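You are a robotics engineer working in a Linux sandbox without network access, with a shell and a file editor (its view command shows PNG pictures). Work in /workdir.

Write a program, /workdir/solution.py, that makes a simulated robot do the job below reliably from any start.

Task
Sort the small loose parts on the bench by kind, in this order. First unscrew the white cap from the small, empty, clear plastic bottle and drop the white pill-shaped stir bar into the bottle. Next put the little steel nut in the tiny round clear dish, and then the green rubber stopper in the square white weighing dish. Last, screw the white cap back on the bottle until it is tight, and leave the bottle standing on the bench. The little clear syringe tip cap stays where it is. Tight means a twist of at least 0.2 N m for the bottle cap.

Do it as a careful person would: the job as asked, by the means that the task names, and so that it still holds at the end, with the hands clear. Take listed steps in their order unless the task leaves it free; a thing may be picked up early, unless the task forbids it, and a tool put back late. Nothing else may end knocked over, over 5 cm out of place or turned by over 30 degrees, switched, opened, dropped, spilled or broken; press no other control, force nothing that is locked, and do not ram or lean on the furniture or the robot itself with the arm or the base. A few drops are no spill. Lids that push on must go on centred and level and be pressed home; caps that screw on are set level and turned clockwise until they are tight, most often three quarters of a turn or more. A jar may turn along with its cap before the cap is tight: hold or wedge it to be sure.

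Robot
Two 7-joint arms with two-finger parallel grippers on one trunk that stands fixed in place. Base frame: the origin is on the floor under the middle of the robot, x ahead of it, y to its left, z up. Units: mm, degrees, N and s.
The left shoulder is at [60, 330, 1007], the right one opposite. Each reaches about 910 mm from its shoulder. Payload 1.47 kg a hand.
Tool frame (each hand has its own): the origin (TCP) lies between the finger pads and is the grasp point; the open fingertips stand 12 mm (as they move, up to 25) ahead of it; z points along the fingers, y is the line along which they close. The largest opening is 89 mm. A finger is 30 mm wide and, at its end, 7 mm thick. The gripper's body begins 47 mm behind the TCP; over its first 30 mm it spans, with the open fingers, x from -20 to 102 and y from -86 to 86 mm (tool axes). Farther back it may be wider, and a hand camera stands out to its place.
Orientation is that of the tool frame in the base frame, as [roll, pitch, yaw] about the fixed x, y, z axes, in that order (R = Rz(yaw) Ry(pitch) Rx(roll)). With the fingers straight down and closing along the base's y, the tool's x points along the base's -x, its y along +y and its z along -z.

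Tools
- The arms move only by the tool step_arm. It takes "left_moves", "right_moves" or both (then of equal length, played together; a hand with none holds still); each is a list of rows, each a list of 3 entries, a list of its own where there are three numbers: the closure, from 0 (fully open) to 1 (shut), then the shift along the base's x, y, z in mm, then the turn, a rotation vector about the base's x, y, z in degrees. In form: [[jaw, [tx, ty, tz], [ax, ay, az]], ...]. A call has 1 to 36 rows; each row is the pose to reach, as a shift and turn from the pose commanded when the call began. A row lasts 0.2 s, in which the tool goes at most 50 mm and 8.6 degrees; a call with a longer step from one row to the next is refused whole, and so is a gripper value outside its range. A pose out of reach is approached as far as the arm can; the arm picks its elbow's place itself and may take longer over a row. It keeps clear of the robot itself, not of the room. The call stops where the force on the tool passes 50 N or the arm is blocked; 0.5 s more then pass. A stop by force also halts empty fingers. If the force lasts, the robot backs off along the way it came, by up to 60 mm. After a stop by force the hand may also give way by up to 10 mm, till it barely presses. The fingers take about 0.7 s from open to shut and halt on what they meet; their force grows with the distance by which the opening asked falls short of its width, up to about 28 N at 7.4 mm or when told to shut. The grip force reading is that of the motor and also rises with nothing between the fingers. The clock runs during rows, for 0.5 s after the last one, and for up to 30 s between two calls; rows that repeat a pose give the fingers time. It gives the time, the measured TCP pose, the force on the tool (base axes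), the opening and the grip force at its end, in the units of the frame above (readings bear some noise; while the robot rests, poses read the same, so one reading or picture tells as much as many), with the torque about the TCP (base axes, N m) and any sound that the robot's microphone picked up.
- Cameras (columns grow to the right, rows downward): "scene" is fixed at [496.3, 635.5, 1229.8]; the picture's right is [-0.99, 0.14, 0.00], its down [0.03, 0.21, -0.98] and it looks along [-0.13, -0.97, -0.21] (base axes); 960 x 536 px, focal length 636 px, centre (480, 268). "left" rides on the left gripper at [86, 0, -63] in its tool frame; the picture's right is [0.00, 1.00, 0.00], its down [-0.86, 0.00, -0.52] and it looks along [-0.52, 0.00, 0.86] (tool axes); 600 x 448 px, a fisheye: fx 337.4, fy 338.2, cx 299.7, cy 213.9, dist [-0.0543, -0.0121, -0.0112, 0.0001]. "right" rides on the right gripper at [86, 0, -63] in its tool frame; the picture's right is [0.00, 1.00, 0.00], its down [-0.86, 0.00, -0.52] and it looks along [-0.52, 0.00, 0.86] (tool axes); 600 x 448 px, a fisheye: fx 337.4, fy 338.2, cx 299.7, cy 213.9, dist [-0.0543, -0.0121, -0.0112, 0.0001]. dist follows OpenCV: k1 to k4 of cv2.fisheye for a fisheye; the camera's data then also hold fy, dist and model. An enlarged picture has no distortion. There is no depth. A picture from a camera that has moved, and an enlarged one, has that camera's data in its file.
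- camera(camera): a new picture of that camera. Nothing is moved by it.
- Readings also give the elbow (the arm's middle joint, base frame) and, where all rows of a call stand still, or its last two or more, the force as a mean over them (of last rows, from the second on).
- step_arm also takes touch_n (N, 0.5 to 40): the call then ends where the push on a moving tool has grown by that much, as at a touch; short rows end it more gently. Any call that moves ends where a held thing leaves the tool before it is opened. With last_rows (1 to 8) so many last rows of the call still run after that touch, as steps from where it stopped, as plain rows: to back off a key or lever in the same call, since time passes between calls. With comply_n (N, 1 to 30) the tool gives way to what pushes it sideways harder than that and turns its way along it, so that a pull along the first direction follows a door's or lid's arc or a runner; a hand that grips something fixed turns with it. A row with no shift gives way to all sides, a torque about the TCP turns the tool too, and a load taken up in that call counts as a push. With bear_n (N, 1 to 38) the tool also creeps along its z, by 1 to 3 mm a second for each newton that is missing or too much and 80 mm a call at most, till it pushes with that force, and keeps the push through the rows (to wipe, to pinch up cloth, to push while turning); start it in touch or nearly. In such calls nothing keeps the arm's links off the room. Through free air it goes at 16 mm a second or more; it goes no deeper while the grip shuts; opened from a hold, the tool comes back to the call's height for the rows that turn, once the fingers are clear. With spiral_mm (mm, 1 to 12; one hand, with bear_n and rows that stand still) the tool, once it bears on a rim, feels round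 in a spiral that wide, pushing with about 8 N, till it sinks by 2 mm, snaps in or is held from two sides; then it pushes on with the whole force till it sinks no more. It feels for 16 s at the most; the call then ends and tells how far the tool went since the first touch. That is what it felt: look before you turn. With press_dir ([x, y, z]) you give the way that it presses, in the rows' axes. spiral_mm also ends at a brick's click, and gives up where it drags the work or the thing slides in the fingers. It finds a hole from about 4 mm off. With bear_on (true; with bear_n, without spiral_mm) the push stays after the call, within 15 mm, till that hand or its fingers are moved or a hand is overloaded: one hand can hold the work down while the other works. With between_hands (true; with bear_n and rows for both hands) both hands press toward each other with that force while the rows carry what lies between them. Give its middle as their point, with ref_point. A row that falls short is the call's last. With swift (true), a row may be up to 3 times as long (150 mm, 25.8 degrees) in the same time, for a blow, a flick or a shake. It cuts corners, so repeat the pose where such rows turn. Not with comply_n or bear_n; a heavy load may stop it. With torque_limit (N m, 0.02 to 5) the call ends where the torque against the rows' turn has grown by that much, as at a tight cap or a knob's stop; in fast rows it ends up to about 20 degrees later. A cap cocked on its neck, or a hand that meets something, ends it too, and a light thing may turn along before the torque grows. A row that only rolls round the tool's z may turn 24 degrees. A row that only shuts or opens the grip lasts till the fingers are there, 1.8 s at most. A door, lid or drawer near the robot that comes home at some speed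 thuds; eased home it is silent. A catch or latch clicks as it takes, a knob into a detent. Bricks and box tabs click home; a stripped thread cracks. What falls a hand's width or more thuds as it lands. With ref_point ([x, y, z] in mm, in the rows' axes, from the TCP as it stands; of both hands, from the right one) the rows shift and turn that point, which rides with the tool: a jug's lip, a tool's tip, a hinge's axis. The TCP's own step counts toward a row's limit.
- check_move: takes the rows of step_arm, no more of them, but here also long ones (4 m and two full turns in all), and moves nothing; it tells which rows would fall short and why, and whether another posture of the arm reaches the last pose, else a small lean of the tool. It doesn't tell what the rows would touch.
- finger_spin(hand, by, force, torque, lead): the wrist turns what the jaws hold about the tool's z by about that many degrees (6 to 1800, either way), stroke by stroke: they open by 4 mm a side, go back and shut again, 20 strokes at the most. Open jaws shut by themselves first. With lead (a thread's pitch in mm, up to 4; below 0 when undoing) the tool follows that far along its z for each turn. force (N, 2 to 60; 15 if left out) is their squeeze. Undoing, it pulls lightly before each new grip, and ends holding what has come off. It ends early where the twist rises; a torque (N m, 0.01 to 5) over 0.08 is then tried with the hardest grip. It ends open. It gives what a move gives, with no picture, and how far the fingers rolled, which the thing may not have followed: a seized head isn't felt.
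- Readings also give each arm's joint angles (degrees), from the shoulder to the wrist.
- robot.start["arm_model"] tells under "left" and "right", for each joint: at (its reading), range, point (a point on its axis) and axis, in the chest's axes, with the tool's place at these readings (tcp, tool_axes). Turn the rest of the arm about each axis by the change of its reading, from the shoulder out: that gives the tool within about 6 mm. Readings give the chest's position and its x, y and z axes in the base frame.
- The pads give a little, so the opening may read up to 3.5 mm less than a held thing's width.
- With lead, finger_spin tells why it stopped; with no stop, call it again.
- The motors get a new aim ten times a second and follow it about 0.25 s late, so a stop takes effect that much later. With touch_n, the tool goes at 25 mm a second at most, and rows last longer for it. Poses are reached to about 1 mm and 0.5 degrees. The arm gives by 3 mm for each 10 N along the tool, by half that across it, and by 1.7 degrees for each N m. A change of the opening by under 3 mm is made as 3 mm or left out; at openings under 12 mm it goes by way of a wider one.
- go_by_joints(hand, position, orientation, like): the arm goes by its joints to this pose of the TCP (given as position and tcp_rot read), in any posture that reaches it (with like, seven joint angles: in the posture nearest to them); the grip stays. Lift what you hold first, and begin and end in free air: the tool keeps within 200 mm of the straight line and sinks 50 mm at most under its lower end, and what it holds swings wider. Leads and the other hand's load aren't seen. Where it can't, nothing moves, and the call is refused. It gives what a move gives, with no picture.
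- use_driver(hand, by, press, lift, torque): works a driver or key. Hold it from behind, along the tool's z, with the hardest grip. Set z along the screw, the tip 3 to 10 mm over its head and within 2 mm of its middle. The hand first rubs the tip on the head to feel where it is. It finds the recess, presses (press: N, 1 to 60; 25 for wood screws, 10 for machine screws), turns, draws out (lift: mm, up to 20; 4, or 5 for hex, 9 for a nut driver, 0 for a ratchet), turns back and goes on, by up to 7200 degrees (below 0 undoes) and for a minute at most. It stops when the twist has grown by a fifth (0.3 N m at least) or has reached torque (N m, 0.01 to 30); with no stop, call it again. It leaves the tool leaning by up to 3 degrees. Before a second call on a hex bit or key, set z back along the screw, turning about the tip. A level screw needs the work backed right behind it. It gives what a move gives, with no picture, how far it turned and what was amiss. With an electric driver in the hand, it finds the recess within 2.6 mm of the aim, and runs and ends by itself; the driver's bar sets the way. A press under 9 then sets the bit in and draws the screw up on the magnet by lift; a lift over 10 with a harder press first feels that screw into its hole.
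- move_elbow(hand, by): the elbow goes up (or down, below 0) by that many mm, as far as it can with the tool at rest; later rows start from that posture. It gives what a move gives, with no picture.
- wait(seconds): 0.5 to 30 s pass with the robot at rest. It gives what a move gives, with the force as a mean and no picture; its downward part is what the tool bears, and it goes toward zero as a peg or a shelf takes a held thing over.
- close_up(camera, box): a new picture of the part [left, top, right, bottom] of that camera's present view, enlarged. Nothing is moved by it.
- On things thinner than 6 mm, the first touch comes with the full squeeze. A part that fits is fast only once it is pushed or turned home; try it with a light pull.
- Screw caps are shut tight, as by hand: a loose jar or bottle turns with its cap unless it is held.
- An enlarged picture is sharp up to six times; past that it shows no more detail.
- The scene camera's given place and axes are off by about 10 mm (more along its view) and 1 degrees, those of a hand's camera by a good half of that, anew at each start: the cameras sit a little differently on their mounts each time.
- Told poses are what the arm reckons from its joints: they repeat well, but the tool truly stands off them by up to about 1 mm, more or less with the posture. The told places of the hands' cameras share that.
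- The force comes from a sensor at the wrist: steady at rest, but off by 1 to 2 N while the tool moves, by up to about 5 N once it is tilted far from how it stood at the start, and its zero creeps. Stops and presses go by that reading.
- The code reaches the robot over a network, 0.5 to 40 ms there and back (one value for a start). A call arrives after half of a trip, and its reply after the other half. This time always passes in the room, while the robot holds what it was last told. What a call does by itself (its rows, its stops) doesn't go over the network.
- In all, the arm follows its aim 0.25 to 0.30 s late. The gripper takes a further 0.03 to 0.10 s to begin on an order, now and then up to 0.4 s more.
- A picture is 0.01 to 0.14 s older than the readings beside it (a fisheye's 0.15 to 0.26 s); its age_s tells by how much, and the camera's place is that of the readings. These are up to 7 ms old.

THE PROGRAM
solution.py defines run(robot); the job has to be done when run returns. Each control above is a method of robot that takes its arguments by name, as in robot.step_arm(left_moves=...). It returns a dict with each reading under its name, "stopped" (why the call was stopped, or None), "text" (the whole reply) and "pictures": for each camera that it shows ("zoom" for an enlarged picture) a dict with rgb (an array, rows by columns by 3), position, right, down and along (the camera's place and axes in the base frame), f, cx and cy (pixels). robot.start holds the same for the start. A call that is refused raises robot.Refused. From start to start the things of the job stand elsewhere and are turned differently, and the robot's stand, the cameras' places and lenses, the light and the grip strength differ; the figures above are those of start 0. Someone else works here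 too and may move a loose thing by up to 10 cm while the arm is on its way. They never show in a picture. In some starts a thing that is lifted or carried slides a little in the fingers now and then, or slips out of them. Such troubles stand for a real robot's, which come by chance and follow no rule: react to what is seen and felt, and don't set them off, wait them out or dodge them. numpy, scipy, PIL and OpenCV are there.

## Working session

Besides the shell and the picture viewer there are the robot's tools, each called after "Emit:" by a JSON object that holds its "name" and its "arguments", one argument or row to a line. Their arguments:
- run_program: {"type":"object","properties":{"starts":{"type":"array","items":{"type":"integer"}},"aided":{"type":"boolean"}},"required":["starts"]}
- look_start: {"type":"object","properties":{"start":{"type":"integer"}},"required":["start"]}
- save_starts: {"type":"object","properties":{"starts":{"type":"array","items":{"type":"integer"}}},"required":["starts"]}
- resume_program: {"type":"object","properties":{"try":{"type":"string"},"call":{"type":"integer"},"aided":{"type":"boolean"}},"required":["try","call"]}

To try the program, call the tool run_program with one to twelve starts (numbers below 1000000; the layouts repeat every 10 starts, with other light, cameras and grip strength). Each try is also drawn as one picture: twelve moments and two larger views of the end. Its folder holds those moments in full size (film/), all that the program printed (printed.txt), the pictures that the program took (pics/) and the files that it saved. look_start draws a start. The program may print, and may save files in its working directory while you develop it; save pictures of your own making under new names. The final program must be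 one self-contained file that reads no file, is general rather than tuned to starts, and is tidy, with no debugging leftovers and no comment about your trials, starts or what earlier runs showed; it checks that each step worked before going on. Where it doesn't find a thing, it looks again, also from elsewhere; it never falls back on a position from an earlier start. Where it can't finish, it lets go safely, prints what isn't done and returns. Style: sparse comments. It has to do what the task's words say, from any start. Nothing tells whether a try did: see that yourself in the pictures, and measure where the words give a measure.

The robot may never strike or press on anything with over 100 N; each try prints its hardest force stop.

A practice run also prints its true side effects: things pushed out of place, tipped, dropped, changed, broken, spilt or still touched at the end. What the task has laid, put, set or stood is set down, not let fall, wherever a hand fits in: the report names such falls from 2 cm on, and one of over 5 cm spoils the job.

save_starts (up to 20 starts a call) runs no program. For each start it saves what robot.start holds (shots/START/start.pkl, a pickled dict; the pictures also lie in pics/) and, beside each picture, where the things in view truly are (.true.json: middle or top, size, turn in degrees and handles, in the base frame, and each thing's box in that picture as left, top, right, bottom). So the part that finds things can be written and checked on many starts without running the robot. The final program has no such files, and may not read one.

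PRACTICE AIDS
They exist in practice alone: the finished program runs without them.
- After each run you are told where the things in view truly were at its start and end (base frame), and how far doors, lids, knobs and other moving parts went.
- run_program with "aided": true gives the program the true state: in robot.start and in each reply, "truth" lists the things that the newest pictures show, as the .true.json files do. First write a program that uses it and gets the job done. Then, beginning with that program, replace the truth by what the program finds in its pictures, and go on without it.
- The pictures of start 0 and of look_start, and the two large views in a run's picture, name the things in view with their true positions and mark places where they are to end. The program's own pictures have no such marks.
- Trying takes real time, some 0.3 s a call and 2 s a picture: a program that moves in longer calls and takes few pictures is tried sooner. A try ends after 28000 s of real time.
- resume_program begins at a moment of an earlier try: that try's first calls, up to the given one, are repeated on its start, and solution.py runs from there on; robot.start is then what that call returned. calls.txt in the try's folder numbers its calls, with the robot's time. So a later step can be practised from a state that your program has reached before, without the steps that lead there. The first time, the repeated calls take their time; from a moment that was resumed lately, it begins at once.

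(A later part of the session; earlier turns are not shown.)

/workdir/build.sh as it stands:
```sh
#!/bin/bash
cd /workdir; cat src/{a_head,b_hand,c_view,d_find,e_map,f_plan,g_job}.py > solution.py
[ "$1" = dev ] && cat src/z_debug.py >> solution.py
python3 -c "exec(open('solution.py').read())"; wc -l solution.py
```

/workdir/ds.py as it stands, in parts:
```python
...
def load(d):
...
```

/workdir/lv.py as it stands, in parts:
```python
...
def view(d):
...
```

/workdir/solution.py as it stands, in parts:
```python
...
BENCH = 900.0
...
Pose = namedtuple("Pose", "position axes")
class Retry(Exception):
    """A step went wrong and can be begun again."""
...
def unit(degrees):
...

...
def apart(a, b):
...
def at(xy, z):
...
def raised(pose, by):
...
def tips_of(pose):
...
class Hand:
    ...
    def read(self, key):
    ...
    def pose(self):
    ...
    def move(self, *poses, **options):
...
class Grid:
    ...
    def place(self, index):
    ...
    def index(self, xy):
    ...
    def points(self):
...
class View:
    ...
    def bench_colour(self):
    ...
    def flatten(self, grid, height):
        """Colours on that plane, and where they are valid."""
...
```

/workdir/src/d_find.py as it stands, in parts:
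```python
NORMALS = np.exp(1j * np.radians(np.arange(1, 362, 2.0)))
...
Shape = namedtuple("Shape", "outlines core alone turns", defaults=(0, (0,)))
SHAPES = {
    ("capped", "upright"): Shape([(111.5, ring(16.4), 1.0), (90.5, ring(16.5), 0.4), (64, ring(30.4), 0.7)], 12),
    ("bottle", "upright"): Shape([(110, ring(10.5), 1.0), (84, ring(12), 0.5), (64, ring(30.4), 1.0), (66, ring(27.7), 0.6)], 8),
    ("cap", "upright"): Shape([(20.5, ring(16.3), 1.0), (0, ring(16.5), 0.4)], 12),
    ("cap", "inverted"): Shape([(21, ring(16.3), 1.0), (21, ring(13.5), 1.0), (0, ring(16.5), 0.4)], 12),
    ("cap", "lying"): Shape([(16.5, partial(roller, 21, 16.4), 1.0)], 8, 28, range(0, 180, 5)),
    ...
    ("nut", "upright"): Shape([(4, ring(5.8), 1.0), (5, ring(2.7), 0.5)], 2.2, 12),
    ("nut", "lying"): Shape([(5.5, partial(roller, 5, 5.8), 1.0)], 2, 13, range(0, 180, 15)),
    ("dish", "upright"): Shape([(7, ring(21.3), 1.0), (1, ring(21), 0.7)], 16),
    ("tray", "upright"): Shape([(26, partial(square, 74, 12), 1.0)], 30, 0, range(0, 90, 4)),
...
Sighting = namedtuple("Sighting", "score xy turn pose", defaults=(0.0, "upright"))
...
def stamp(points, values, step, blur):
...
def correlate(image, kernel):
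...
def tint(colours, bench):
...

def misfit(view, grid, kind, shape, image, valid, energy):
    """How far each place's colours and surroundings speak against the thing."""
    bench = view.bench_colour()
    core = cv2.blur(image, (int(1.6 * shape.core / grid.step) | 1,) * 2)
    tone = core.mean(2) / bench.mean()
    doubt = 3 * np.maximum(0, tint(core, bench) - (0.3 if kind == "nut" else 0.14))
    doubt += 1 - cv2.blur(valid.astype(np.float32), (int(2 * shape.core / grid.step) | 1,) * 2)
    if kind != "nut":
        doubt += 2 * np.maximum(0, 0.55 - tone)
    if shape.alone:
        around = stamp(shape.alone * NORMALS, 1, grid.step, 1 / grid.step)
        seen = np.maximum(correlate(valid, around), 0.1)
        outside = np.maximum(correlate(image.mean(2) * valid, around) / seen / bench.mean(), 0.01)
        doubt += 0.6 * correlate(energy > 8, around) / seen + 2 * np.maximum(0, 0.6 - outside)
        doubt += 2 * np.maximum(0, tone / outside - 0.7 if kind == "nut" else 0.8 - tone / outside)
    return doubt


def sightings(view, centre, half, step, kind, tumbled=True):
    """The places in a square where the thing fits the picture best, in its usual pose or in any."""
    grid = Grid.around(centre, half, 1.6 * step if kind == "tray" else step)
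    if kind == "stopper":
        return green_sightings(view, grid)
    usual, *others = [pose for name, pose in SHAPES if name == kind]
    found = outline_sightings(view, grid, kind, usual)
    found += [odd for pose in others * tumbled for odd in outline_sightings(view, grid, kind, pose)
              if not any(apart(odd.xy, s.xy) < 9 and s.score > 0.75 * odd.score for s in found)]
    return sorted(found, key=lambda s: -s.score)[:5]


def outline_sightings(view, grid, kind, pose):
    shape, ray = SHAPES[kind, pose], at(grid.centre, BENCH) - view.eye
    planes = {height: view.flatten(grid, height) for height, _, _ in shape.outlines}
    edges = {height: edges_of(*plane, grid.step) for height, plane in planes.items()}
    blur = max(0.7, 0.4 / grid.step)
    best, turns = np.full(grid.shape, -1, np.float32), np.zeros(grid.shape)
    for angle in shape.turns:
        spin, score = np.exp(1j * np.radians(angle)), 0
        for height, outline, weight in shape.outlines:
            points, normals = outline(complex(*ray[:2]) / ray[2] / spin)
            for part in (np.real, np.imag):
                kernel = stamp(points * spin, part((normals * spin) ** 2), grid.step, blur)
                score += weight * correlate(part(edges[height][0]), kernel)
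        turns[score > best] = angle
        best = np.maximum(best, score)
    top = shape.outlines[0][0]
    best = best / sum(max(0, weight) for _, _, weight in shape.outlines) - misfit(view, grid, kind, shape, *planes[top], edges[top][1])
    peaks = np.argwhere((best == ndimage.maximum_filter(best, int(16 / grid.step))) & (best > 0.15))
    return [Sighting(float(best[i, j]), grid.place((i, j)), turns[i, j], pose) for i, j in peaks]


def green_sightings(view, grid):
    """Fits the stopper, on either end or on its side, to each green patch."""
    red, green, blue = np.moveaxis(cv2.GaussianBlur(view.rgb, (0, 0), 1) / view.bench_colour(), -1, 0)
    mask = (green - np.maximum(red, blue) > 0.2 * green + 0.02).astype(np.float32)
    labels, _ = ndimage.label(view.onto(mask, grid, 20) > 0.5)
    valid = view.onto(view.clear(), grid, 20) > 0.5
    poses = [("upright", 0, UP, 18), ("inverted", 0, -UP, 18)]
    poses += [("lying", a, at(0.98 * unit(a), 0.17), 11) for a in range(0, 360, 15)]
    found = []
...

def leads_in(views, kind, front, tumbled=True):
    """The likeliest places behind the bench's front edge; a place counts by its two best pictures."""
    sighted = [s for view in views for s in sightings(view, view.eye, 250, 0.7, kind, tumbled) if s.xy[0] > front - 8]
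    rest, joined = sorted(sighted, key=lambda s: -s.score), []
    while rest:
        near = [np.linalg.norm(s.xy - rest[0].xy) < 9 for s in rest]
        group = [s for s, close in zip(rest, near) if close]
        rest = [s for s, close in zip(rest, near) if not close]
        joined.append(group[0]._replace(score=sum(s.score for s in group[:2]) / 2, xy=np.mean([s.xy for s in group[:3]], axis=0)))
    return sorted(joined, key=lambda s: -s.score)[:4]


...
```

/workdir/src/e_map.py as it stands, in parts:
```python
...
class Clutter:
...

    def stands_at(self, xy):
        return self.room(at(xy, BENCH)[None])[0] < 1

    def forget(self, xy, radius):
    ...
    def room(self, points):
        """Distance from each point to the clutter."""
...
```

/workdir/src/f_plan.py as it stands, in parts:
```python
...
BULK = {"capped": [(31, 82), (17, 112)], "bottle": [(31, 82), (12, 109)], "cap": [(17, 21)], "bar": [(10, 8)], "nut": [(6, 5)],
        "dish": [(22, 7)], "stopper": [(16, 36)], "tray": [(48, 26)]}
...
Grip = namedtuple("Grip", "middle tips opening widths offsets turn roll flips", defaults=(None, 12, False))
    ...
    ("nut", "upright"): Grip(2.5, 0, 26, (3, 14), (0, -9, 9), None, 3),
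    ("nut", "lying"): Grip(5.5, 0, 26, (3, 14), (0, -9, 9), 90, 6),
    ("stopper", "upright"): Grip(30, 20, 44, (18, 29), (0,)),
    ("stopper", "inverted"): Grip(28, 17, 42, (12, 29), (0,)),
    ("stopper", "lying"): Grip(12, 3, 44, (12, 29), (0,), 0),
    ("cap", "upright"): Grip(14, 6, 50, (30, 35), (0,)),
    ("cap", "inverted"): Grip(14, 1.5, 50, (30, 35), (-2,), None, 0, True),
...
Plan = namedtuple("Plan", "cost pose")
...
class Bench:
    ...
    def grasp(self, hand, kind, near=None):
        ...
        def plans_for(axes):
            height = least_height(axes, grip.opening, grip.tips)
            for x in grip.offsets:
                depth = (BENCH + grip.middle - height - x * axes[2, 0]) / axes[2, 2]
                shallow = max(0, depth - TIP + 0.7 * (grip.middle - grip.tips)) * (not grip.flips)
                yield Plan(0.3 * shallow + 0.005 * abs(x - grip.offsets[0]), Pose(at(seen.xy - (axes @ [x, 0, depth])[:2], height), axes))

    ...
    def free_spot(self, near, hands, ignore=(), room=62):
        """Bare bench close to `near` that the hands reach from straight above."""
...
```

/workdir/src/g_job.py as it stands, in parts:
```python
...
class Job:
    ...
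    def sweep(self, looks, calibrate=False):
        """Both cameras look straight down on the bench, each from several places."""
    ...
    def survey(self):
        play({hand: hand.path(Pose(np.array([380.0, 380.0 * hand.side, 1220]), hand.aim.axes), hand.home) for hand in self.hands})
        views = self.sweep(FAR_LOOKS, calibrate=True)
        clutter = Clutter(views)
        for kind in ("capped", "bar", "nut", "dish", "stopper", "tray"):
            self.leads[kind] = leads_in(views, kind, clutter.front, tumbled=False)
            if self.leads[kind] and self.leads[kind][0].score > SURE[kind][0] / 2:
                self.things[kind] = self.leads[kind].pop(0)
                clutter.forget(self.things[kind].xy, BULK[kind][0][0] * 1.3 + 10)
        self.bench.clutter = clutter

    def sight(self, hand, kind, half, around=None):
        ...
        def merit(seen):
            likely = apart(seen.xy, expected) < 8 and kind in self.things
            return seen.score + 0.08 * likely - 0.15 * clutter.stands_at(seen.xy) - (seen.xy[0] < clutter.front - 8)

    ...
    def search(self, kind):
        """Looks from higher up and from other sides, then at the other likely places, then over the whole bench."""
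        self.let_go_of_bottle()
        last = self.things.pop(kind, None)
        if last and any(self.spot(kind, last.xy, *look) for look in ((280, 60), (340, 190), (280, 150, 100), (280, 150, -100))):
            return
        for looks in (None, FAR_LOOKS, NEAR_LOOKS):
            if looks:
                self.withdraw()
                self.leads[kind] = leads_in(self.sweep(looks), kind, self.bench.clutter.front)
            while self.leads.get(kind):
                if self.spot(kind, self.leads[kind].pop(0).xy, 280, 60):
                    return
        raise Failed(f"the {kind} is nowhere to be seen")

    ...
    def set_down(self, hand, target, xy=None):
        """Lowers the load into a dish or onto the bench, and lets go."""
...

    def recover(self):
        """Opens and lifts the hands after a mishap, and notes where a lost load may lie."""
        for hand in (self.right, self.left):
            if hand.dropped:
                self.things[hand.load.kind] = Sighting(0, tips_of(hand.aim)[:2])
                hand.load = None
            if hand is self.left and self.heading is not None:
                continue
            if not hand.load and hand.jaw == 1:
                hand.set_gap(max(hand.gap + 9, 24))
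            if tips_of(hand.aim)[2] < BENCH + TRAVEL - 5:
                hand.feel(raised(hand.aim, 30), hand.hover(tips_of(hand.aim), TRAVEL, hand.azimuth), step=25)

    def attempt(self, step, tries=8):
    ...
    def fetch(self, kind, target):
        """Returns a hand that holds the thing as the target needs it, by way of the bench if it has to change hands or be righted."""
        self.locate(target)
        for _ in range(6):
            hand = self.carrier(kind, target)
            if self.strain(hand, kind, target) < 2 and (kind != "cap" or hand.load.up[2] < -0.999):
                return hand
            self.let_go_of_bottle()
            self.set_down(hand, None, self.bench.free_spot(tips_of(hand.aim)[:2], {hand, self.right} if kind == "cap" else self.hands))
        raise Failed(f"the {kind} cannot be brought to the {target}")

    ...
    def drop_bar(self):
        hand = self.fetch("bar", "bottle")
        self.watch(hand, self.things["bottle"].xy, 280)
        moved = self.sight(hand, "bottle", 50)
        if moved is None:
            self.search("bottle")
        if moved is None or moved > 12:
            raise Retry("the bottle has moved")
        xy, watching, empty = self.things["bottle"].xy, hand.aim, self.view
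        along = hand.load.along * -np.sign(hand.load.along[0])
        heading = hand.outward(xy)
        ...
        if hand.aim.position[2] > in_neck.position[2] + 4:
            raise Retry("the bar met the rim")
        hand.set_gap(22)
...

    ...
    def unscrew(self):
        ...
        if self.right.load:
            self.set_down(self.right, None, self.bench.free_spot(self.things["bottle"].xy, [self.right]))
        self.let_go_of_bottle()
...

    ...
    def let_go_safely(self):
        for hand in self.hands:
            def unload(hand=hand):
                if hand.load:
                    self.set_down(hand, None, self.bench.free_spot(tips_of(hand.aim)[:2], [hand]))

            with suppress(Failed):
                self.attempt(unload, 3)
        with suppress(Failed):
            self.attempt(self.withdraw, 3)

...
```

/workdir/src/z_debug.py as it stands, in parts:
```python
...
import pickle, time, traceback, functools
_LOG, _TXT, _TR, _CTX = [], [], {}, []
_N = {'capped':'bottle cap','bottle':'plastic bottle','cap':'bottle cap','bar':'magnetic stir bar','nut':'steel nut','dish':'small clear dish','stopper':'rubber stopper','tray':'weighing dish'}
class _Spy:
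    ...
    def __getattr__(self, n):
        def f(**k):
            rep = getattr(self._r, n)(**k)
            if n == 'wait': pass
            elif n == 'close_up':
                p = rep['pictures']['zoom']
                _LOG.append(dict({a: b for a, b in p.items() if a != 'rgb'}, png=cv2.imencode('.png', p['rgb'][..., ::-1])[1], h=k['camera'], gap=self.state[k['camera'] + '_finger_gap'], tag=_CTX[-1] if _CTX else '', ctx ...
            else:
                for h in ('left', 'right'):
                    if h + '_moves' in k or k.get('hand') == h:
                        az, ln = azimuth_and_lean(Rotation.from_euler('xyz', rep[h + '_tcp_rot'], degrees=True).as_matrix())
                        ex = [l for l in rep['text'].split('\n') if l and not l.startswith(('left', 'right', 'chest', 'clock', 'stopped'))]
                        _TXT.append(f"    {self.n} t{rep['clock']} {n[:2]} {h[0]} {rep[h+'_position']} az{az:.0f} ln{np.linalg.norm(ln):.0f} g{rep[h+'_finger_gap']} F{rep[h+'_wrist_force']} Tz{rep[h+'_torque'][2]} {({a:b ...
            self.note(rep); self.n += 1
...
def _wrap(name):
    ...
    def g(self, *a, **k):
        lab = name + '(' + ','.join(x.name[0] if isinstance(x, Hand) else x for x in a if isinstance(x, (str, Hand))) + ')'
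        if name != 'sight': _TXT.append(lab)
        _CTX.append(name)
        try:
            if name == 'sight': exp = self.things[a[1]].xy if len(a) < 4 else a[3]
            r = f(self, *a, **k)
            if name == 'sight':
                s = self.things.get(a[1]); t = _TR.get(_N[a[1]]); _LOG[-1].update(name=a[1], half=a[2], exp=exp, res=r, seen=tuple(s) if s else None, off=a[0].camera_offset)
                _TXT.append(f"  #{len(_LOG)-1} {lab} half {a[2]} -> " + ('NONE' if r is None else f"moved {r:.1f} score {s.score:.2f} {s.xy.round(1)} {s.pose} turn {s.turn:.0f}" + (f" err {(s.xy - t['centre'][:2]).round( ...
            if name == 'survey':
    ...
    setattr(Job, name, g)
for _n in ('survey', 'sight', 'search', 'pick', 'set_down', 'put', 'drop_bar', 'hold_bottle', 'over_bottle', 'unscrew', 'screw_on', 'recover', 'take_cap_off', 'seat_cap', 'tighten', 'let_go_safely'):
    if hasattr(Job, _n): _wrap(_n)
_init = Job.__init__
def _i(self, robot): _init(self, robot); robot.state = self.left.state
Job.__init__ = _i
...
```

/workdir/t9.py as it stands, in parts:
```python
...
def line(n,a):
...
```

```bash
cd /workdir && python3 - <<'E'
import re
def sub(p,old,new,n=1):
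    s=open(p).read(); assert s.count(old)>=1,(p,old); open(p,'w').write(s.replace(old,new) if n==0 else s.replace(old,new,n))
p='src/d_find.py'
sub(p,'''    ("nut", "lying"): Shape([(5.5, partial(roller, 5, 5.8), 1.0)], 2, 13, range(0, 180, 15)),\n''','')
s=open(p).read()
old=s[s.index('    usual, *others = '):s.index('def outline_sightings')]
new='''    usual, *others = [pose for name, pose in SHAPES if name == kind]
    found, odd = outline_sightings(view, grid, kind, usual), []
    if tumbled:
        odd = specks(view, grid) if kind == "nut" else [s for pose in others for s in outline_sightings(view, grid, kind, pose)]
    found += [o for o in odd if not any(apart(o.xy, s.xy) < 9 and s.score > 0.75 * o.score for s in found)]
    return sorted(found, key=lambda s: -s.score)[:8]


def peaks(score, grid):
    return np.argwhere((score == ndimage.maximum_filter(score, int(16 / grid.step))) & (score > 0.15))


'''
s=s.replace(old,new)
old=s[s.index('    peaks = np.argwhere((best'):s.index('def green_sightings')]
new='''    return [Sighting(float(best[i, j]), grid.place((i, j)), turns[i, j], pose) for i, j in peaks(best, grid)]


def specks(view, grid):
    """Small dark spots that stand alone on the bench: the nut, also when it stands on its edge."""
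    (image, valid), bench = view.flatten(grid, 4), view.bench_colour()
    grey, half = image.mean(2) / bench.mean(), int(13 / grid.step)
    ends = [np.rint(half * unit(angle)).astype(int) for angle in range(0, 180, 15)]
    lines = [cv2.line(np.zeros((2 * half + 1,) * 2, np.uint8), half - end, half + end, 1) for end in ends]
    ground = np.min([cv2.morphologyEx(grey, cv2.MORPH_CLOSE, line) for line in lines], axis=0)
    score = 1.5 * cv2.GaussianBlur((1 - grey / np.maximum(ground, 0.05)) * valid, (0, 0), 2.5 / grid.step)
    around = stamp(13 * NORMALS, 1, grid.step, 1 / grid.step)
    outside, squared = (correlate(grey ** k * valid, around) / np.maximum(correlate(valid, around), 0.1) for k in (1, 2))
    darkest = ndimage.minimum_filter(cv2.GaussianBlur(grey, (0, 0), 0.7 / grid.step), half)
    score -= 2 * np.maximum(0, 0.6 - outside) + 1.5 * np.maximum(0, np.sqrt(np.abs(squared - outside ** 2)) - 0.08)
    score -= 2 * np.maximum(0, darkest - 0.5) + 3 * np.maximum(0, tint(cv2.blur(image, (half // 2,) * 2), bench) - 0.3)
    score -= 1 - cv2.blur(valid.astype(np.float32), (half, half))
    return [Sighting(0.55 * float(np.tanh(2.8 * score[i, j])), grid.place((i, j))) for i, j in peaks(score, grid)]


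'''
s=s.replace(old,new)
s=s.replace('''def leads_in(views, kind, front, tumbled=True):
    """The likeliest places behind the bench's front edge; a place counts by its two best pictures."""
    sighted = [s for view in views for s in sightings(view, view.eye, 250, 0.7, kind, tumbled) if s.xy[0] > front - 8]
''','''def leads_in(views, kind, clutter, tumbled=True):
    """The likeliest places on the bench; a place counts by its two best pictures."""
    sighted = [s for view in views for s in sightings(view, view.eye, 250, 0.7, kind, tumbled) if clutter.doubt(s.xy, kind) < 0.3]
''')
open(p,'w').write(s)
p='src/e_map.py'
sub(p,'''    def stands_at(self, xy):
        return self.room(at(xy, BENCH)[None])[0] < 1
''','''    def doubt(self, xy, kind):
        """How far it speaks against a sighting that it lies off the bench or inside the clutter."""
        bare = self.grid.points()[self.height == 0]
        depth = np.linalg.norm(bare - xy, axis=1).min() - self.STEP
        return (xy[0] < self.front - 8) + 0.1 * (depth > 0) + 0.02 * max(0, depth - 1.3 * BULK[kind][0][0] - 10)
''')
p='src/f_plan.py'
sub(p,'''    ("nut", "lying"): Grip(5.5, 0, 26, (3, 14), (0, -9, 9), 90, 6),\n''','')
sub(p,'''("cap", "upright"): Grip(14, 6, 50, (30, 35), (0,)),''','''("cap", "upright"): Grip(14, 6, 50, (30, 35), (0,), None, 0),''')
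sub(p,'''                yield Plan(0.3 * shallow + 0.005 * abs(x - grip.offsets[0]), Pose(''','''                askew = kind == "cap" and not grip.flips and axes[2, 2] > -0.999
                yield Plan(0.3 * shallow + 0.6 * askew + 0.005 * abs(x - grip.offsets[0]),
                           Pose(''')
p='src/g_job.py'
sub(p,'leads_in(views, kind, clutter.front, tumbled=False)','leads_in(views, kind, clutter, tumbled=False)')
sub(p,'leads_in(self.sweep(looks), kind, self.bench.clutter.front)','leads_in(self.sweep(looks), kind, self.bench.clutter)')
sub(p,'''- 0.15 * clutter.stands_at(seen.xy) - (seen.xy[0] < clutter.front - 8)''','''- clutter.doubt(seen.xy, kind)''')
sub(p,'''            raise Retry("the bar met the rim")''','''            hand.move(raised(hand.aim, 60))
            self.lay_aside(hand)
            raise Retry("the bar met the rim")''')
sub(p,'''    def recover(self):''','''    def lay_aside(self, hand, *others):
        """Sets the load down on bare bench, where the other hands reach it too."""
        self.set_down(hand, None, self.bench.free_spot(tips_of(hand.aim)[:2], [hand, *others]))

    def recover(self):''')
sub(p,'''            self.set_down(hand, None, self.bench.free_spot(tips_of(hand.aim)[:2], {hand, self.right} if kind == "cap" else self.hands))''','''            self.lay_aside(hand, *([self.right] if kind == "cap" else self.hands))''')
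sub(p,'''            self.set_down(self.right, None, self.bench.free_spot(self.things["bottle"].xy, [self.right]))''','''            self.lay_aside(self.right)''')
sub(p,'''            def unload(hand=hand):
                if hand.load:
                    self.set_down(hand, None, self.bench.free_spot(tips_of(hand.aim)[:2], [hand]))

            with suppress(Failed):
                self.attempt(unload, 3)
''','''            with suppress(Failed):
                self.attempt(lambda hand=hand: hand.load and self.lay_aside(hand), 3)
''')
# dev fault injection
p='src/z_debug.py'
sub(p,'''        def f(**k):
''','''        def f(**k):
            if n == 'step_arm' and _JOB:
                for hand in _JOB[0].hands:
                    rows = k.get(hand.name + '_moves')
                    if rows and hand.load and hand.pose.position[2] > 1040 and 'touch_n' not in k and len(rows) > 2:
                        c = _CNT[hand.load.kind] = _CNT.get(hand.load.kind, 0) + 1
                        if c in _FAULT.get('drop', {}).get(hand.load.kind, ()) and ('set_down' in _CTX or 'over_bottle' in _CTX or _CTX[-1] == 'drop_bar'):
                            _TXT.append('!!! TEST drop ' + hand.load.kind)
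                            m = max(2, len(rows) * 2 // 3); j = max(0, 1 - (hand.gap + 10) / 89)
                            k[hand.name + '_moves'] = [[j if m - 2 <= i < m + 1 else r[0], r[1], r[2]] for i, r in enumerate((rows[:m] + [rows[m - 1]] * 5))]
                        elif c in _FAULT.get('drop', {}).get(hand.load.kind, ()): _CNT[hand.load.kind] -= 1
''')
sub(p,'''_LOG, _TXT, _TR, _CTX = [], [], {}, []''','''_LOG, _TXT, _TR, _CTX, _JOB, _CNT = [], [], {}, [], [], {}
_FAULT = {}''')
sub(p,'''robot.state = self.left.state''','''robot.state = self.left.state; _JOB.append(self)''')
sub(p,'''        _CTX.append(name)
''','''        _CTX.append(name)
        if name in ('approach', 'hold_bottle'):
            q = a[-1] if name == 'hold_bottle' else a[1]
            if q in _FAULT.get('shift', ()) and q in self.things and ('shift', q) not in _CNT:
                _CNT['shift', q] = 1; rs = np.random.RandomState(int(self.things[q].xy[0] * 100)); d = rs.uniform(50, 100) * unit(rs.uniform(0, 360))
                self.things[q] = self.things[q]._replace(xy=self.things[q].xy + d); _TXT.append(f'!!! TEST shift {q} {d.round()}')
''')
sub(p,"'search', 'pick',","'search', 'approach', 'pick',")
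sub(p,"if name != 'sight': _TXT.append(lab)","if name not in ('sight', 'approach'): _TXT.append(lab)")
sub('build.sh','''[ "$1" = dev ] && cat src/z_debug.py >> solution.py''','''[ "$1" = dev ] && cat src/z_debug.py >> solution.py
[ -n "$2" ] && echo "_FAULT.update($2)" >> solution.py''')
E
./build.sh dev "{'drop':{'cap':(1,3),'stopper':(1,),'bar':(1,)}}" && python3 t5.py nut '014_start109' '015_start1[01][389]' | head -50
```

```text
1258 solution.py
014 109 12 110 | upr 0.66 [-0.9  1.2] | upr 0.32 [594. 404.]
014 109 13 30 | upr 0.64 [-1.7  0.4] | 
014 109 14 110 | upr 0.53 [ 1.8 -1.1] upr 0.34 [-0.9 -0.6] | upr 0.33 [540. 176.]
014 109 15 190 | upr 0.40 [1.6 0.4] upr 0.26 [ 0.4 -0.2] | upr 0.45 [735. 285.]
014 109 16 190 | upr 0.24 [-3.8 -1.4] | upr 0.42 [735. 285.]
014 109 17 190 | upr 0.44 [ 1.  -0.2] upr 0.26 [-0.2 -1.4] | upr 0.35 [539. 176.]
014 109 18 60 | upr 0.45 [2.7 0.3] upr 0.21 [2.7 1.1] | upr 0.27 [541. 177.]
014 109 25 60 | upr 0.49 [2.2 0.9] upr 0.26 [ 0.6 -0.3] | upr 0.17 [541. 177.]
014 109 26 60 | upr 0.45 [ 2.9 -0.1] upr 0.21 [2.9 0.7] | upr 0.27 [541. 177.]
014 109 43 60 | upr 0.49 [2.  0.3] upr 0.25 [ 0.4 -0.9] | upr 0.20 [540. 177.]
014 109 44 60 | upr 0.46 [2.9 0. ] upr 0.21 [2.9 1.2] | upr 0.26 [541. 176.]
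014 109 45 60 | MISS | upr 0.49 [816. -19.]
014 109 46 60 | MISS | upr 0.53 [807. -51.]
015 108 18 110 | upr 0.49 [-1.   0.1] | upr 0.32 [609. 288.]
015 108 19 30 | upr 0.54 [-0.6  0.1] | 
015 108 22 45 | upr 0.40 [-0.7 -1.1] | 
015 109 18 110 | upr 0.63 [-1.3  0.2] | upr 0.32 [617. 442.]
015 109 19 30 | upr 0.62 [-1.7  0.6] | 
015 109 20 60 | upr 0.65 [ 2.1 -0.7] | 
015 109 21 110 | upr 0.67 [-0.  -1.7] | upr 0.26 [581. 441.]
015 109 22 30 | upr 0.51 [-0.4 -2.1] | 
015 109 24 60 | MISS | 
015 109 25 190 | upr 0.52 [1.8 0.5] upr 0.37 [3.  1.1] | upr 0.30 [453.  30.]
015 109 26 150 | upr 0.53 [-0.2  2.7] upr 0.36 [0.4 0.3] | upr 0.15 [540. 178.]
015 109 27 150 | upr 0.52 [-0.8  0.3] upr 0.36 [-0.8 -2.7] | upr 0.28 [451.  30.]
015 109 28 60 | MISS | upr 0.21 [541. 177.]
015 109 29 60 | MISS | upr 0.28 [ 467. -487.]
015 109 36 60 | upr 0.53 [2.2 2.3] upr 0.34 [ 1.4 -0.5] | upr 0.24 [706. 163.]
015 109 37 60 | MISS | upr 0.40 [ 742. -311.]
015 109 38 60 | MISS | upr 0.29 [ 467. -487.]
015 109 39 60 | MISS | 
015 109 56 60 | upr 0.53 [2.1 1.9] upr 0.33 [ 0.9 -0.9] | upr 0.22 [705. 163.]
015 109 57 60 | MISS | upr 0.39 [ 742. -311.]
015 109 58 60 | MISS | 
015 109 59 60 | MISS | upr 0.39 [836. 130.]
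015 113 18 110 | upr 0.62 [-0.9  0.3] | upr 0.28 [643. 353.]
015 113 19 30 | upr 0.49 [-0.9  0.3] | 
015 113 20 60 | upr 0.44 [ 0.7 -0. ] | 
015 113 21 110 | upr 0.38 [ 0.7 -0.5] | upr 0.36 [778.  -7.]
015 113 22 30 | upr 0.36 [ 0.7 -0.9] | 
015 113 25 45 | upr 0.61 [-0.3  1.1] | 
```

```bash
cd /workdir && python3 - <<'E'
def sub(p,old,new,n=1):
    s=open(p).read(); assert s.count(old)>=1,(p,old); open(p,'w').write(s.replace(old,new,n))
p='src/d_find.py'
sub(p,'''    if kind != "nut":
        doubt += 2 * np.maximum(0, 0.55 - tone)
''','''    doubt += paleness(image.mean(2) / bench.mean(), grid) if kind == "nut" else 2 * np.maximum(0, 0.55 - tone)
''')
sub(p,'''def misfit(''','''def paleness(grey, grid):
    """Steel always shows a dark face somewhere; clear plastic does not."""
    darkest = ndimage.minimum_filter(cv2.GaussianBlur(grey, (0, 0), 0.7 / grid.step), int(13 / grid.step))
    return 2 * np.maximum(0, darkest - 0.53)


def misfit(''')
sub(p,'''    darkest = ndimage.minimum_filter(cv2.GaussianBlur(grey, (0, 0), 0.7 / grid.step), half)
    score -= 2 * np.maximum(0, 0.6''','''    score -= 2 * np.maximum(0, 0.6''')
sub(p,'2 * np.maximum(0, darkest - 0.5) + 3','paleness(grey, grid) + 3')
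E
./build.sh dev "{'drop':{'cap':(1,),'stopper':(1,),'bar':(1,)}}" && python3 t5.py nut '014_start109' | head -5
```

```text
1262 solution.py
014 109 12 110 | upr 0.66 [-0.9  1.2] | upr 0.32 [594. 404.]
014 109 13 30 | upr 0.64 [-1.7  0.4] | 
014 109 14 110 | upr 0.53 [ 1.8 -1.1] upr 0.34 [-0.9 -0.6] | 
014 109 15 190 | upr 0.44 [1.6 0.4] upr 0.16 [ 0.4 -0.2] | upr 0.45 [735. 285.]
014 109 16 190 | upr 0.34 [0.4 1.6] | upr 0.42 [735. 285.]
```

Emit:
{"name": "run_program", "arguments": {
  "starts": [115,116,117,118],
  "aided": true
}}

```text
start 115: the program ran to its end; ended at 290 s after 168 calls; force stops 0; side effects: stir bar on the floor; picture: runs/016_start115/film.png
truly, at the start (base frame, mm): plastic bottle middle [635.0, -88.0, 954.0], turned 116.0 degrees; magnetic stir bar middle [527.0, 165.0, 904.0], turned 48.0 degrees; steel nut middle [482.0, 245.0, 902.0], turned 57.0 degrees; small clear dish middle [506.0, -11.0, 903.0], turned -82.0 degrees; rubber stopper middle [497.0, -193.0, 918.0], turned 61.0 degrees; weighing dish middle [493.0, -360.0, 913.0], turned -104.0 degrees; tube cap middle [541.0, 310.0, 993.0], turned -110.0 degrees; sample tube middle [541.0, 310.0, 948.0], turned -110.0 degrees; syringe tip cap middle [590.0, 128.0, 908.0], turned -90.0 degrees; bottle cap middle [635.0, -88.0, 1002.0], turned 116.0 degrees; glass beaker middle [608.0, 363.0, 945.0], turned -115.0 degrees; run key middle [714.0, 221.0, 945.0], slid to -0.0 (shut 0.0, open 2.0); stop key middle [714.0, 245.0, 945.0], slid to -0.0 (shut 0.0, open 2.0)
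truly, at the end (base frame, mm): plastic bottle middle [641.0, -87.0, 954.0], turned 119.0 degrees; magnetic stir bar middle [229.0, -126.0, 4.0], turned -6.0 degrees; steel nut middle [482.0, 245.0, 902.0], turned 57.0 degrees; small clear dish middle [506.0, -11.0, 903.0], turned -82.0 degrees; rubber stopper middle [497.0, -193.0, 918.0], turned 61.0 degrees; weighing dish middle [493.0, -360.0, 913.0], turned -104.0 degrees; tube cap middle [541.0, 310.0, 993.0], turned -110.0 degrees; sample tube middle [541.0, 310.0, 948.0], turned -110.0 degrees; glass beaker middle [608.0, 363.0, 945.0], turned -115.0 degrees; tweezers arm middle [515.0, -580.0, 905.0], turned to -0.0 degrees (shut 0.0, open 3.0); tweezers middle [515.0, -588.0, 901.0], turned -93.0 degrees; rate key middle [714.0, 293.0, 945.0], slid to -0.0 (shut 0.0, open 2.0); volume key middle [714.0, 269.0, 945.0], slid to -0.0 (shut 0.0, open 2.0); stop key middle [714.0, 245.0, 945.0], slid to -0.0 (shut 0.0, open 2.0); syringe tip cap middle [590.0, 128.0, 908.0], turned -90.0 degrees; run key middle [714.0, 221.0, 945.0], slid to -0.0 (shut 0.0, open 2.0)
truly, parts that move: run key slides from 0 (shut) to 2 (open) mm: -0 at the start, -0 to -0 on the way, -0 at the end; stop key slides from 0 (shut) to 2 (open) mm: -0 at the start, -0 to -0 on the way, -0 at the end; tweezers arm turns from 0 (shut) to 3 (open) degrees: -0 at the start, -0 to -0 on the way, -0 at the end; rate key slides from 0 (shut) to 2 (open) mm: -0 at the start, -0 to -0 on the way, -0 at the end; volume key slides from 0 (shut) to 2 (open) mm: -0 at the start, -0 to -0 on the way, -0 at the end; microtube lid turns from 0 (shut) to 130 (open) degrees: -0 at the start, -0 to -0 on the way, -0 at the end; microtube lid turns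 from 0 (shut) to 130 (open) degrees: -0 at the start, -0 to -0 on the way, -0 at the end; microtube lid turns from 0 (shut) to 130 (open) degrees: -0 at the start, -0 to -0 on the way, -0 at the end
the cap slipped out; trying again
the bar slipped out; trying again
Stopped, as the bar is nowhere to be seen. Not done: drop the stir bar into the bottle; put the nut in the clear dish; put the stopper in the weighing dish; screw the cap back on.

start 116: the program ran to its end; ended at 451 s after 251 calls; force stops 0; side effects: clear bottle/cap tipped; picture: runs/016_start116/film.png
truly, at the start (base frame, mm): plastic bottle middle [553.0, -168.0, 954.0], turned 103.0 degrees; magnetic stir bar middle [649.0, 78.0, 904.0], turned 109.0 degrees; steel nut middle [527.0, 176.0, 902.0], turned -176.0 degrees; small clear dish middle [671.0, -99.0, 903.0], turned 75.0 degrees; rubber stopper middle [505.0, 9.0, 918.0], turned 150.0 degrees; weighing dish middle [558.0, -294.0, 913.0], turned -127.0 degrees; bottle cap middle [553.0, -168.0, 1002.0], turned 103.0 degrees; tube cap middle [541.0, 310.0, 993.0], turned -110.0 degrees
truly, at the end (base frame, mm): plastic bottle middle [561.0, -167.0, 954.0], turned 107.0 degrees; magnetic stir bar middle [550.0, -171.0, 908.0], turned 32.0 degrees; steel nut middle [672.0, -98.0, 906.0], turned -134.0 degrees; small clear dish middle [671.0, -99.0, 903.0], turned 75.0 degrees; rubber stopper middle [558.0, -295.0, 922.0], turned 148.0 degrees; weighing dish middle [558.0, -294.0, 913.0], turned -127.0 degrees; tube cap middle [541.0, 310.0, 993.0], turned -110.0 degrees; sample tube middle [541.0, 310.0, 948.0], turned -110.0 degrees; glass beaker middle [608.0, 363.0, 945.0], turned -115.0 degrees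; tweezers arm middle [515.0, -580.0, 905.0], turned to -0.0 degrees (shut 0.0, open 3.0); tweezers middle [515.0, -588.0, 901.0], turned -93.0 degrees; rate key middle [714.0, 293.0, 945.0], slid to -0.0 (shut 0.0, open 2.0); volume key middle [714.0, 269.0, 945.0], slid to -0.0 (shut 0.0, open 2.0); stop key middle [714.0, 245.0, 945.0], slid to -0.0 (shut 0.0, open 2.0); syringe tip cap middle [590.0, 128.0, 908.0], turned -90.0 degrees; run key middle [714.0, 221.0, 945.0], slid to -0.0 (shut 0.0, open 2.0)
truly, parts that move: tweezers arm turns from 0 (shut) to 3 (open) degrees: -0 at the start, -0 to -0 on the way, -0 at the end; rate key slides from 0 (shut) to 2 (open) mm: -0 at the start, -0 to -0 on the way, -0 at the end; volume key slides from 0 (shut) to 2 (open) mm: -0 at the start, -0 to -0 on the way, -0 at the end; stop key slides from 0 (shut) to 2 (open) mm: -0 at the start, -0 to -0 on the way, -0 at the end; run key slides from 0 (shut) to 2 (open) mm: -0 at the start, -0 to -0 on the way, -0 at the end; microtube lid turns from 0 (shut) to 130 (open) degrees: -0 at the start, -0 to -0 on the way, -0 at the end; microtube lid turns from 0 (shut) to 130 (open) degrees: -0 at the start, -0 to -0 on the way, -0 at the end; microtube lid turns from 0 (shut) to 130 (open) degrees: -0 at the start, -0 to -0 on the way, -0 at the end
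the cap slipped out; trying again
the bar slipped out; trying again
the stopper slipped out; trying again
the cap has moved; trying again
the cap has moved; trying again
the cap has moved; trying again
the cap is out of the left hand's reach; trying again
the cap is out of the left hand's reach; trying again
the cap is out of the left hand's reach; trying again
the cap is out of the left hand's reach; trying again
the cap is out of the left hand's reach; trying again
Stopped, as too many tries. Not done: screw the cap back on.

start 117: the program ran to its end; ended at 304 s after 169 calls; force stops 0; side effects: stir bar on the floor; stir bar was dropped, not set down; clear bottle/cap was dropped, not set down; picture: runs/016_start117/film.png
truly, at the start (base frame, mm): plastic bottle middle [479.0, -129.0, 954.0], turned -168.0 degrees; magnetic stir bar middle [561.0, 181.0, 904.0], turned -129.0 degrees; steel nut middle [494.0, 98.0, 902.0], turned 111.0 degrees; small clear dish middle [523.0, -32.0, 903.0], turned -56.0 degrees; rubber stopper middle [536.0, 42.0, 918.0], turned 129.0 degrees; weighing dish middle [675.0, -142.0, 913.0], turned 106.0 degrees; bottle cap middle [479.0, -129.0, 1002.0], turned -168.0 degrees; tube cap middle [541.0, 310.0, 993.0], turned -110.0 degrees; sample tube middle [541.0, 310.0, 948.0], turned -110.0 degrees; syringe tip cap middle [590.0, 128.0, 908.0], turned -90.0 degrees; glass beaker middle [608.0, 363.0, 945.0], turned -115.0 degrees
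truly, at the end (base frame, mm): plastic bottle middle [479.0, -130.0, 954.0], turned -169.0 degrees; magnetic stir bar middle [413.0, -254.0, 4.0], turned 113.0 degrees; steel nut middle [494.0, 98.0, 902.0], turned 111.0 degrees; small clear dish middle [523.0, -32.0, 903.0], turned -56.0 degrees; rubber stopper middle [536.0, 42.0, 918.0], turned 129.0 degrees; weighing dish middle [675.0, -142.0, 913.0], turned 106.0 degrees; tube cap middle [541.0, 310.0, 993.0], turned -110.0 degrees; sample tube middle [541.0, 310.0, 948.0], turned -110.0 degrees; glass beaker middle [608.0, 363.0, 945.0], turned -115.0 degrees; tweezers arm middle [515.0, -580.0, 905.0], turned to -0.0 degrees (shut 0.0, open 3.0); tweezers middle [515.0, -588.0, 901.0], turned -93.0 degrees; rate key middle [714.0, 293.0, 945.0], slid to -0.0 (shut 0.0, open 2.0); volume key middle [714.0, 269.0, 945.0], slid to -0.0 (shut 0.0, open 2.0); bottle cap middle [495.0, -220.0, 910.0], turned -179.0 degrees; syringe tip cap middle [590.0, 128.0, 908.0], turned -90.0 degrees; stop key middle [714.0, 245.0, 945.0], slid to -0.0 (shut 0.0, open 2.0)
truly, parts that move: tweezers arm turns from 0 (shut) to 3 (open) degrees: -0 at the start, -0 to -0 on the way, -0 at the end; rate key slides from 0 (shut) to 2 (open) mm: -0 at the start, -0 to -0 on the way, -0 at the end; volume key slides from 0 (shut) to 2 (open) mm: -0 at the start, -0 to -0 on the way, -0 at the end; stop key slides from 0 (shut) to 2 (open) mm: -0 at the start, -0 to -0 on the way, -0 at the end; run key slides from 0 (shut) to 2 (open) mm: -0 at the start, -0 to -0 on the way, -0 at the end; microtube lid turns from 0 (shut) to 130 (open) degrees: -0 at the start, -0 to -0 on the way, -0 at the end; microtube lid turns from 0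 (shut) to 130 (open) degrees: -0 at the start, -0 to -0 on the way, -0 at the end; microtube lid turns from 0 (shut) to 130 (open) degrees: -0 at the start, -0 to -0 on the way, -0 at the end
the cap slipped out; trying again
the bar slipped out; trying again
Stopped, as the bar is nowhere to be seen. Not done: drop the stir bar into the bottle; put the nut in the clear dish; put the stopper in the weighing dish; screw the cap back on.

start 118: the program ran to its end; ended at 299 s after 169 calls; force stops 0; side effects: stir bar on the floor; clear bottle/cap was dropped, not set down; stir bar was dropped, not set down; picture: runs/016_start118/film.png
truly, at the start (base frame, mm): plastic bottle middle [494.0, -125.0, 954.0], turned -171.0 degrees; magnetic stir bar middle [489.0, 150.0, 904.0], turned -12.0 degrees; steel nut middle [615.0, 392.0, 902.0], turned -58.0 degrees; small clear dish middle [612.0, 7.0, 903.0], turned -160.0 degrees; rubber stopper middle [646.0, -52.0, 918.0], turned 114.0 degrees; weighing dish middle [510.0, -271.0, 913.0], turned 60.0 degrees; bottle cap middle [494.0, -125.0, 1002.0], turned -171.0 degrees; tube cap middle [541.0, 260.0, 993.0], turned -110.0 degrees; sample tube middle [541.0, 260.0, 948.0], turned -110.0 degrees
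truly, at the end (base frame, mm): plastic bottle middle [498.0, -123.0, 954.0], turned -170.0 degrees; steel nut middle [615.0, 392.0, 902.0], turned -58.0 degrees; small clear dish middle [612.0, 7.0, 903.0], turned -160.0 degrees; rubber stopper middle [646.0, -52.0, 918.0], turned 114.0 degrees; weighing dish middle [510.0, -271.0, 913.0], turned 60.0 degrees; tube cap middle [541.0, 260.0, 993.0], turned -110.0 degrees; sample tube middle [541.0, 260.0, 948.0], turned -110.0 degrees; glass beaker middle [608.0, 313.0, 945.0], turned -115.0 degrees; tweezers arm middle [515.0, -630.0, 905.0], turned to -0.0 degrees (shut 0.0, open 3.0); tweezers middle [515.0, -638.0, 901.0], turned -93.0 degrees; rate key middle [714.0, 243.0, 945.0], slid to -0.0 (shut 0.0, open 2.0); volume key middle [714.0, 219.0, 945.0], slid to -0.0 (shut 0.0, open 2.0); measuring cup middle [742.0, 455.0, 919.0], turned -90.0 degrees; stop key middle [714.0, 195.0, 945.0], slid to -0.0 (shut 0.0, open 2.0)
truly, parts that move: tweezers arm turns from 0 (shut) to 3 (open) degrees: -0 at the start, -0 to -0 on the way, -0 at the end; rate key slides from 0 (shut) to 2 (open) mm: -0 at the start, -0 to -0 on the way, -0 at the end; volume key slides from 0 (shut) to 2 (open) mm: -0 at the start, -0 to -0 on the way, -0 at the end; stop key slides from 0 (shut) to 2 (open) mm: -0 at the start, -0 to -0 on the way, -0 at the end; run key slides from 0 (shut) to 2 (open) mm: -0 at the start, -0 to -0 on the way, -0 at the end; microtube lid turns from 0 (shut) to 130 (open) degrees: -0 at the start, -0 to -0 on the way, -0 at the end; microtube lid turns from 0 (shut) to 130 (open) degrees: -0 at the start, -0 to -0 on the way, -0 at the end; microtube lid turns from 0 (shut) to 130 (open) degrees: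 -0 at the start, -0 to -0 on the way, -0 at the end
the cap slipped out; trying again
the bar slipped out; trying again
Stopped, as the bar is nowhere to be seen. Not done: drop the stir bar into the bottle; put the nut in the clear dish; put the stopper in the weighing dish; screw the cap back on.
```

```bash
cd /workdir && for s in 115 117 118; do grep -A3 "TEST drop" runs/016_start$s/trace.txt | grep -v "^!!!\|^--\|^recover" | cut -c1-110; grep -B3 "TEST drop bar" runs/016_start$s/trace.txt | head -3| cut -c1-110; done; python3 dg.py 016_start116; grep -n "cap\b" runs/016_start116/trace.txt | grep "#\|~" | cut -c1-130 | tail -22; grep "#.*,cap)" runs/016_start11[578]/trace.txt | cut -c1-150
```

```text
    55 t99.5 st r [584.8, -249.9, 1130.0] az30 ln0 g0.0 F[-0.1, 0.2, -0.1] Tz0.0   ['heard: thud']
        ~ bottle cap [601.0, -201.0, 910.0] yaw 123.0 tilt 0
    78 t137.4 st r [614.4, -97.1, 1082.9] az23 ln54 g0.0 F[0.1, 0.9, -0.1] Tz-0.07   ['heard: thud, thud']
        ~ plastic bottle [641.0, -87.0, 954.0] yaw 119.0 tilt 0
        ~ magnetic stir bar [229.0, -126.0, 4.0] yaw -6.0 tilt 150
    75 t133.2 st r [588.6, -108.4, 1087.1] az23 ln25 g8.1 F[0.0, 0.6, 0.2] Tz-0.02   
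        ~ magnetic stir bar [585.0, -110.0, 1062.0] yaw 23.0 tilt 22
  #17 sight(r,bottle) half 50 -> moved 2.3 score 0.55 [637.7 -86.9] upright turn 0 err [1.7 1.1]
    55 t106.4 st r [510.5, -270.1, 1129.6] az-10 ln0 g0.0 F[0.2, 0.0, -0.2] Tz0.0   ['heard: thud']
        ~ bottle cap [495.0, -220.0, 910.0] yaw -179.0 tilt 0
    79 t149.4 st l [466.3, -116.8, 1082.5] az-48 ln57 g0.0 F[-1.5, 0.1, 1.0] Tz0.13   ['heard: thud, thud']
        ~ magnetic stir bar [413.0, -254.0, 4.0] yaw 113.0 tilt 174
    76 t145.1 st l [447.5, -96.1, 1086.3] az-48 ln25 g8.1 F[-1.1, 0.1, 0.5] Tz0.05   
        ~ magnetic stir bar [445.0, -94.0, 1061.0] yaw -48.0 tilt 25
  #17 sight(l,bottle) half 50 -> moved 5.4 score 0.55 [ 478.2 -131. ] upright turn 0 err [-0.8 -1. ]
    55 t100.8 st r [608.9, -189.8, 1086.9] az10 ln0 g0.0 F[0.2, -0.4, -0.1] Tz0.0   ['heard: thud']
        ~ bottle cap [587.0, -163.0, 910.0] yaw -173.0 tilt 0
    78 t138.8 st r [475.6, -135.7, 1082.4] az25 ln57 g0.0 F[-0.6, -0.3, 0.1] Tz0.03   ['heard: thud, thud']
        ~ plastic bottle [498.0, -123.0, 954.0] yaw -170.0 tilt 0
        ~ magnetic stir bar [545.0, -11.0, 4.0] yaw -143.0 tilt 91
    75 t134.6 st r [446.8, -149.1, 1086.3] az25 ln25 g8.1 F[0.0, -0.1, 0.2] Tz0.02   
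        ~ magnetic stir bar [445.0, -149.0, 1062.0] yaw 25.0 tilt 25
  #17 sight(r,bottle) half 50 -> moved 0.6 score 0.56 [ 493.6 -126.7] upright turn 0 err [-0.4 -1.7]
== 016_start116 calls 251 capped.49 cap.39 bar.58 bottle.50 nut.49 dish.53 stopper.68 tray.93
   54 !!! TEST drop cap
   55 set_down(r) heard: thud']
   55 set_down(r) MOVED ~ bottle cap [628.0, -197.0, 917.0] yaw 30.0 tilt 90
   55 !!! the cap slipped out
  #14 sight(r,cap) half 60 -> moved 95.2 score 0.43 [ 575.  -159.7] lying turn 10 err [-53.   37.3]
   78 !!! TEST drop bar
   81 pick(l,bar) MOVED ~ plastic bottle [555.0, -170.0, 954.0] yaw 105.0 tilt 0
   81 pick(l,bar) MOVED ~ magnetic stir bar [486.0, -23.0, 904.0] yaw 108.0 tilt 26
   81 !!! the bar slipped out
  #18 sight(r,bar) half 60 -> NONE
   140 !!! TEST drop stopper
   143 set_down(r,tray) heard: thud']
   143 set_down(r,tray) MOVED ~ rubber stopper [558.0, -295.0, 922.0] yaw 148.0 tilt 0
   143 !!! the stopper slipped out
   ... 11 more
46:        ~ bottle cap [554.0, -167.0, 1006.0] yaw 44.0 tilt 0
52:        ~ bottle cap [554.0, -167.0, 1029.0] yaw 103.0 tilt 0
56:        ~ bottle cap [628.0, -197.0, 917.0] yaw 30.0 tilt 90
68:  #14 sight(r,cap) half 60 -> moved 95.2 score 0.43 [ 575.  -159.7] lying turn 10 err [-53.   37.3]
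183:  #34 sight(l,cap) half 110 -> moved 45.5 score 0.39 [ 616.2 -179.2] upright turn 0 err [-11.8  17.8]
202:  #36 sight(r,cap) half 110 -> moved 182.6 score 0.41 [ 487.1 -308.3] lying turn 90 err [-140.9 -111.3]
222:  #38 sight(r,cap) half 110 -> moved 119.6 score 0.40 [ 465.4 -425.8] lying turn 0 err [-162.6 -228.8]
runs/016_start115/trace.txt:  #14 sight(r,cap) half 60 -> moved 50.5 score 0.58 [ 602.2 -202.6] upright turn 0 err [ 1.2 -1.6]
runs/016_start117/trace.txt:  #14 sight(r,cap) half 60 -> moved 50.5 score 0.59 [ 499.9 -220.7] upright turn 0 err [ 4.9 -0.7]
runs/016_start118/trace.txt:  #14 sight(r,cap) half 60 -> moved 31.8 score 0.54 [ 588.6 -165.1] upright turn 0 err [ 1.6 -2.1]
```

```bash
cd /workdir && python3 lv.py araw 3 500 016_116:14,34,35,36,37,38; grep -n "  #3[3-9]\|  #4" runs/016_start116/trace.txt | cut -c1-120
```

```text
174:  #33 sight(l,bottle) half 40 -> moved 1.2 score 0.50 [ 555.6 -170.2] upright turn 0 err [ 0.6 -0.2]
183:  #34 sight(l,cap) half 110 -> moved 45.5 score 0.39 [ 616.2 -179.2] upright turn 0 err [-11.8  17.8]
192:  #35 sight(l,bottle) half 40 -> moved 0.6 score 0.53 [ 556.2 -170. ] upright turn 0 err [ 1.2 -0. ]
202:  #36 sight(r,cap) half 110 -> moved 182.6 score 0.41 [ 487.1 -308.3] lying turn 90 err [-140.9 -111.3]
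212:  #37 sight(l,bottle) half 40 -> moved 0.6 score 0.51 [ 556.8 -170.2] upright turn 0 err [ 0.8 -0.2]
222:  #38 sight(r,cap) half 110 -> moved 119.6 score 0.40 [ 465.4 -425.8] lying turn 0 err [-162.6 -228.8]
232:  #39 sight(l,bottle) half 40 -> moved 1.7 score 0.53 [ 558.2 -169.2] upright turn 0 err [1.2 0.8]
248:  #40 sight(l,bottle) half 40 -> moved 0.8 score 0.52 [ 558.8 -168.6] upright turn 0 err [0.8 0.4]
264:  #41 sight(l,bottle) half 40 -> moved 0.8 score 0.53 [ 559.4 -168. ] upright turn 0 err [ 0.4 -0. ]
280:  #42 sight(l,bottle) half 40 -> moved 1.0 score 0.52 [ 560.4 -167.8] upright turn 0 err [0.4 0.2]
296:  #43 sight(l,bottle) half 40 -> moved 0.8 score 0.51 [ 561.  -167.2] upright turn 0 err [ 1.  -0.2]
```

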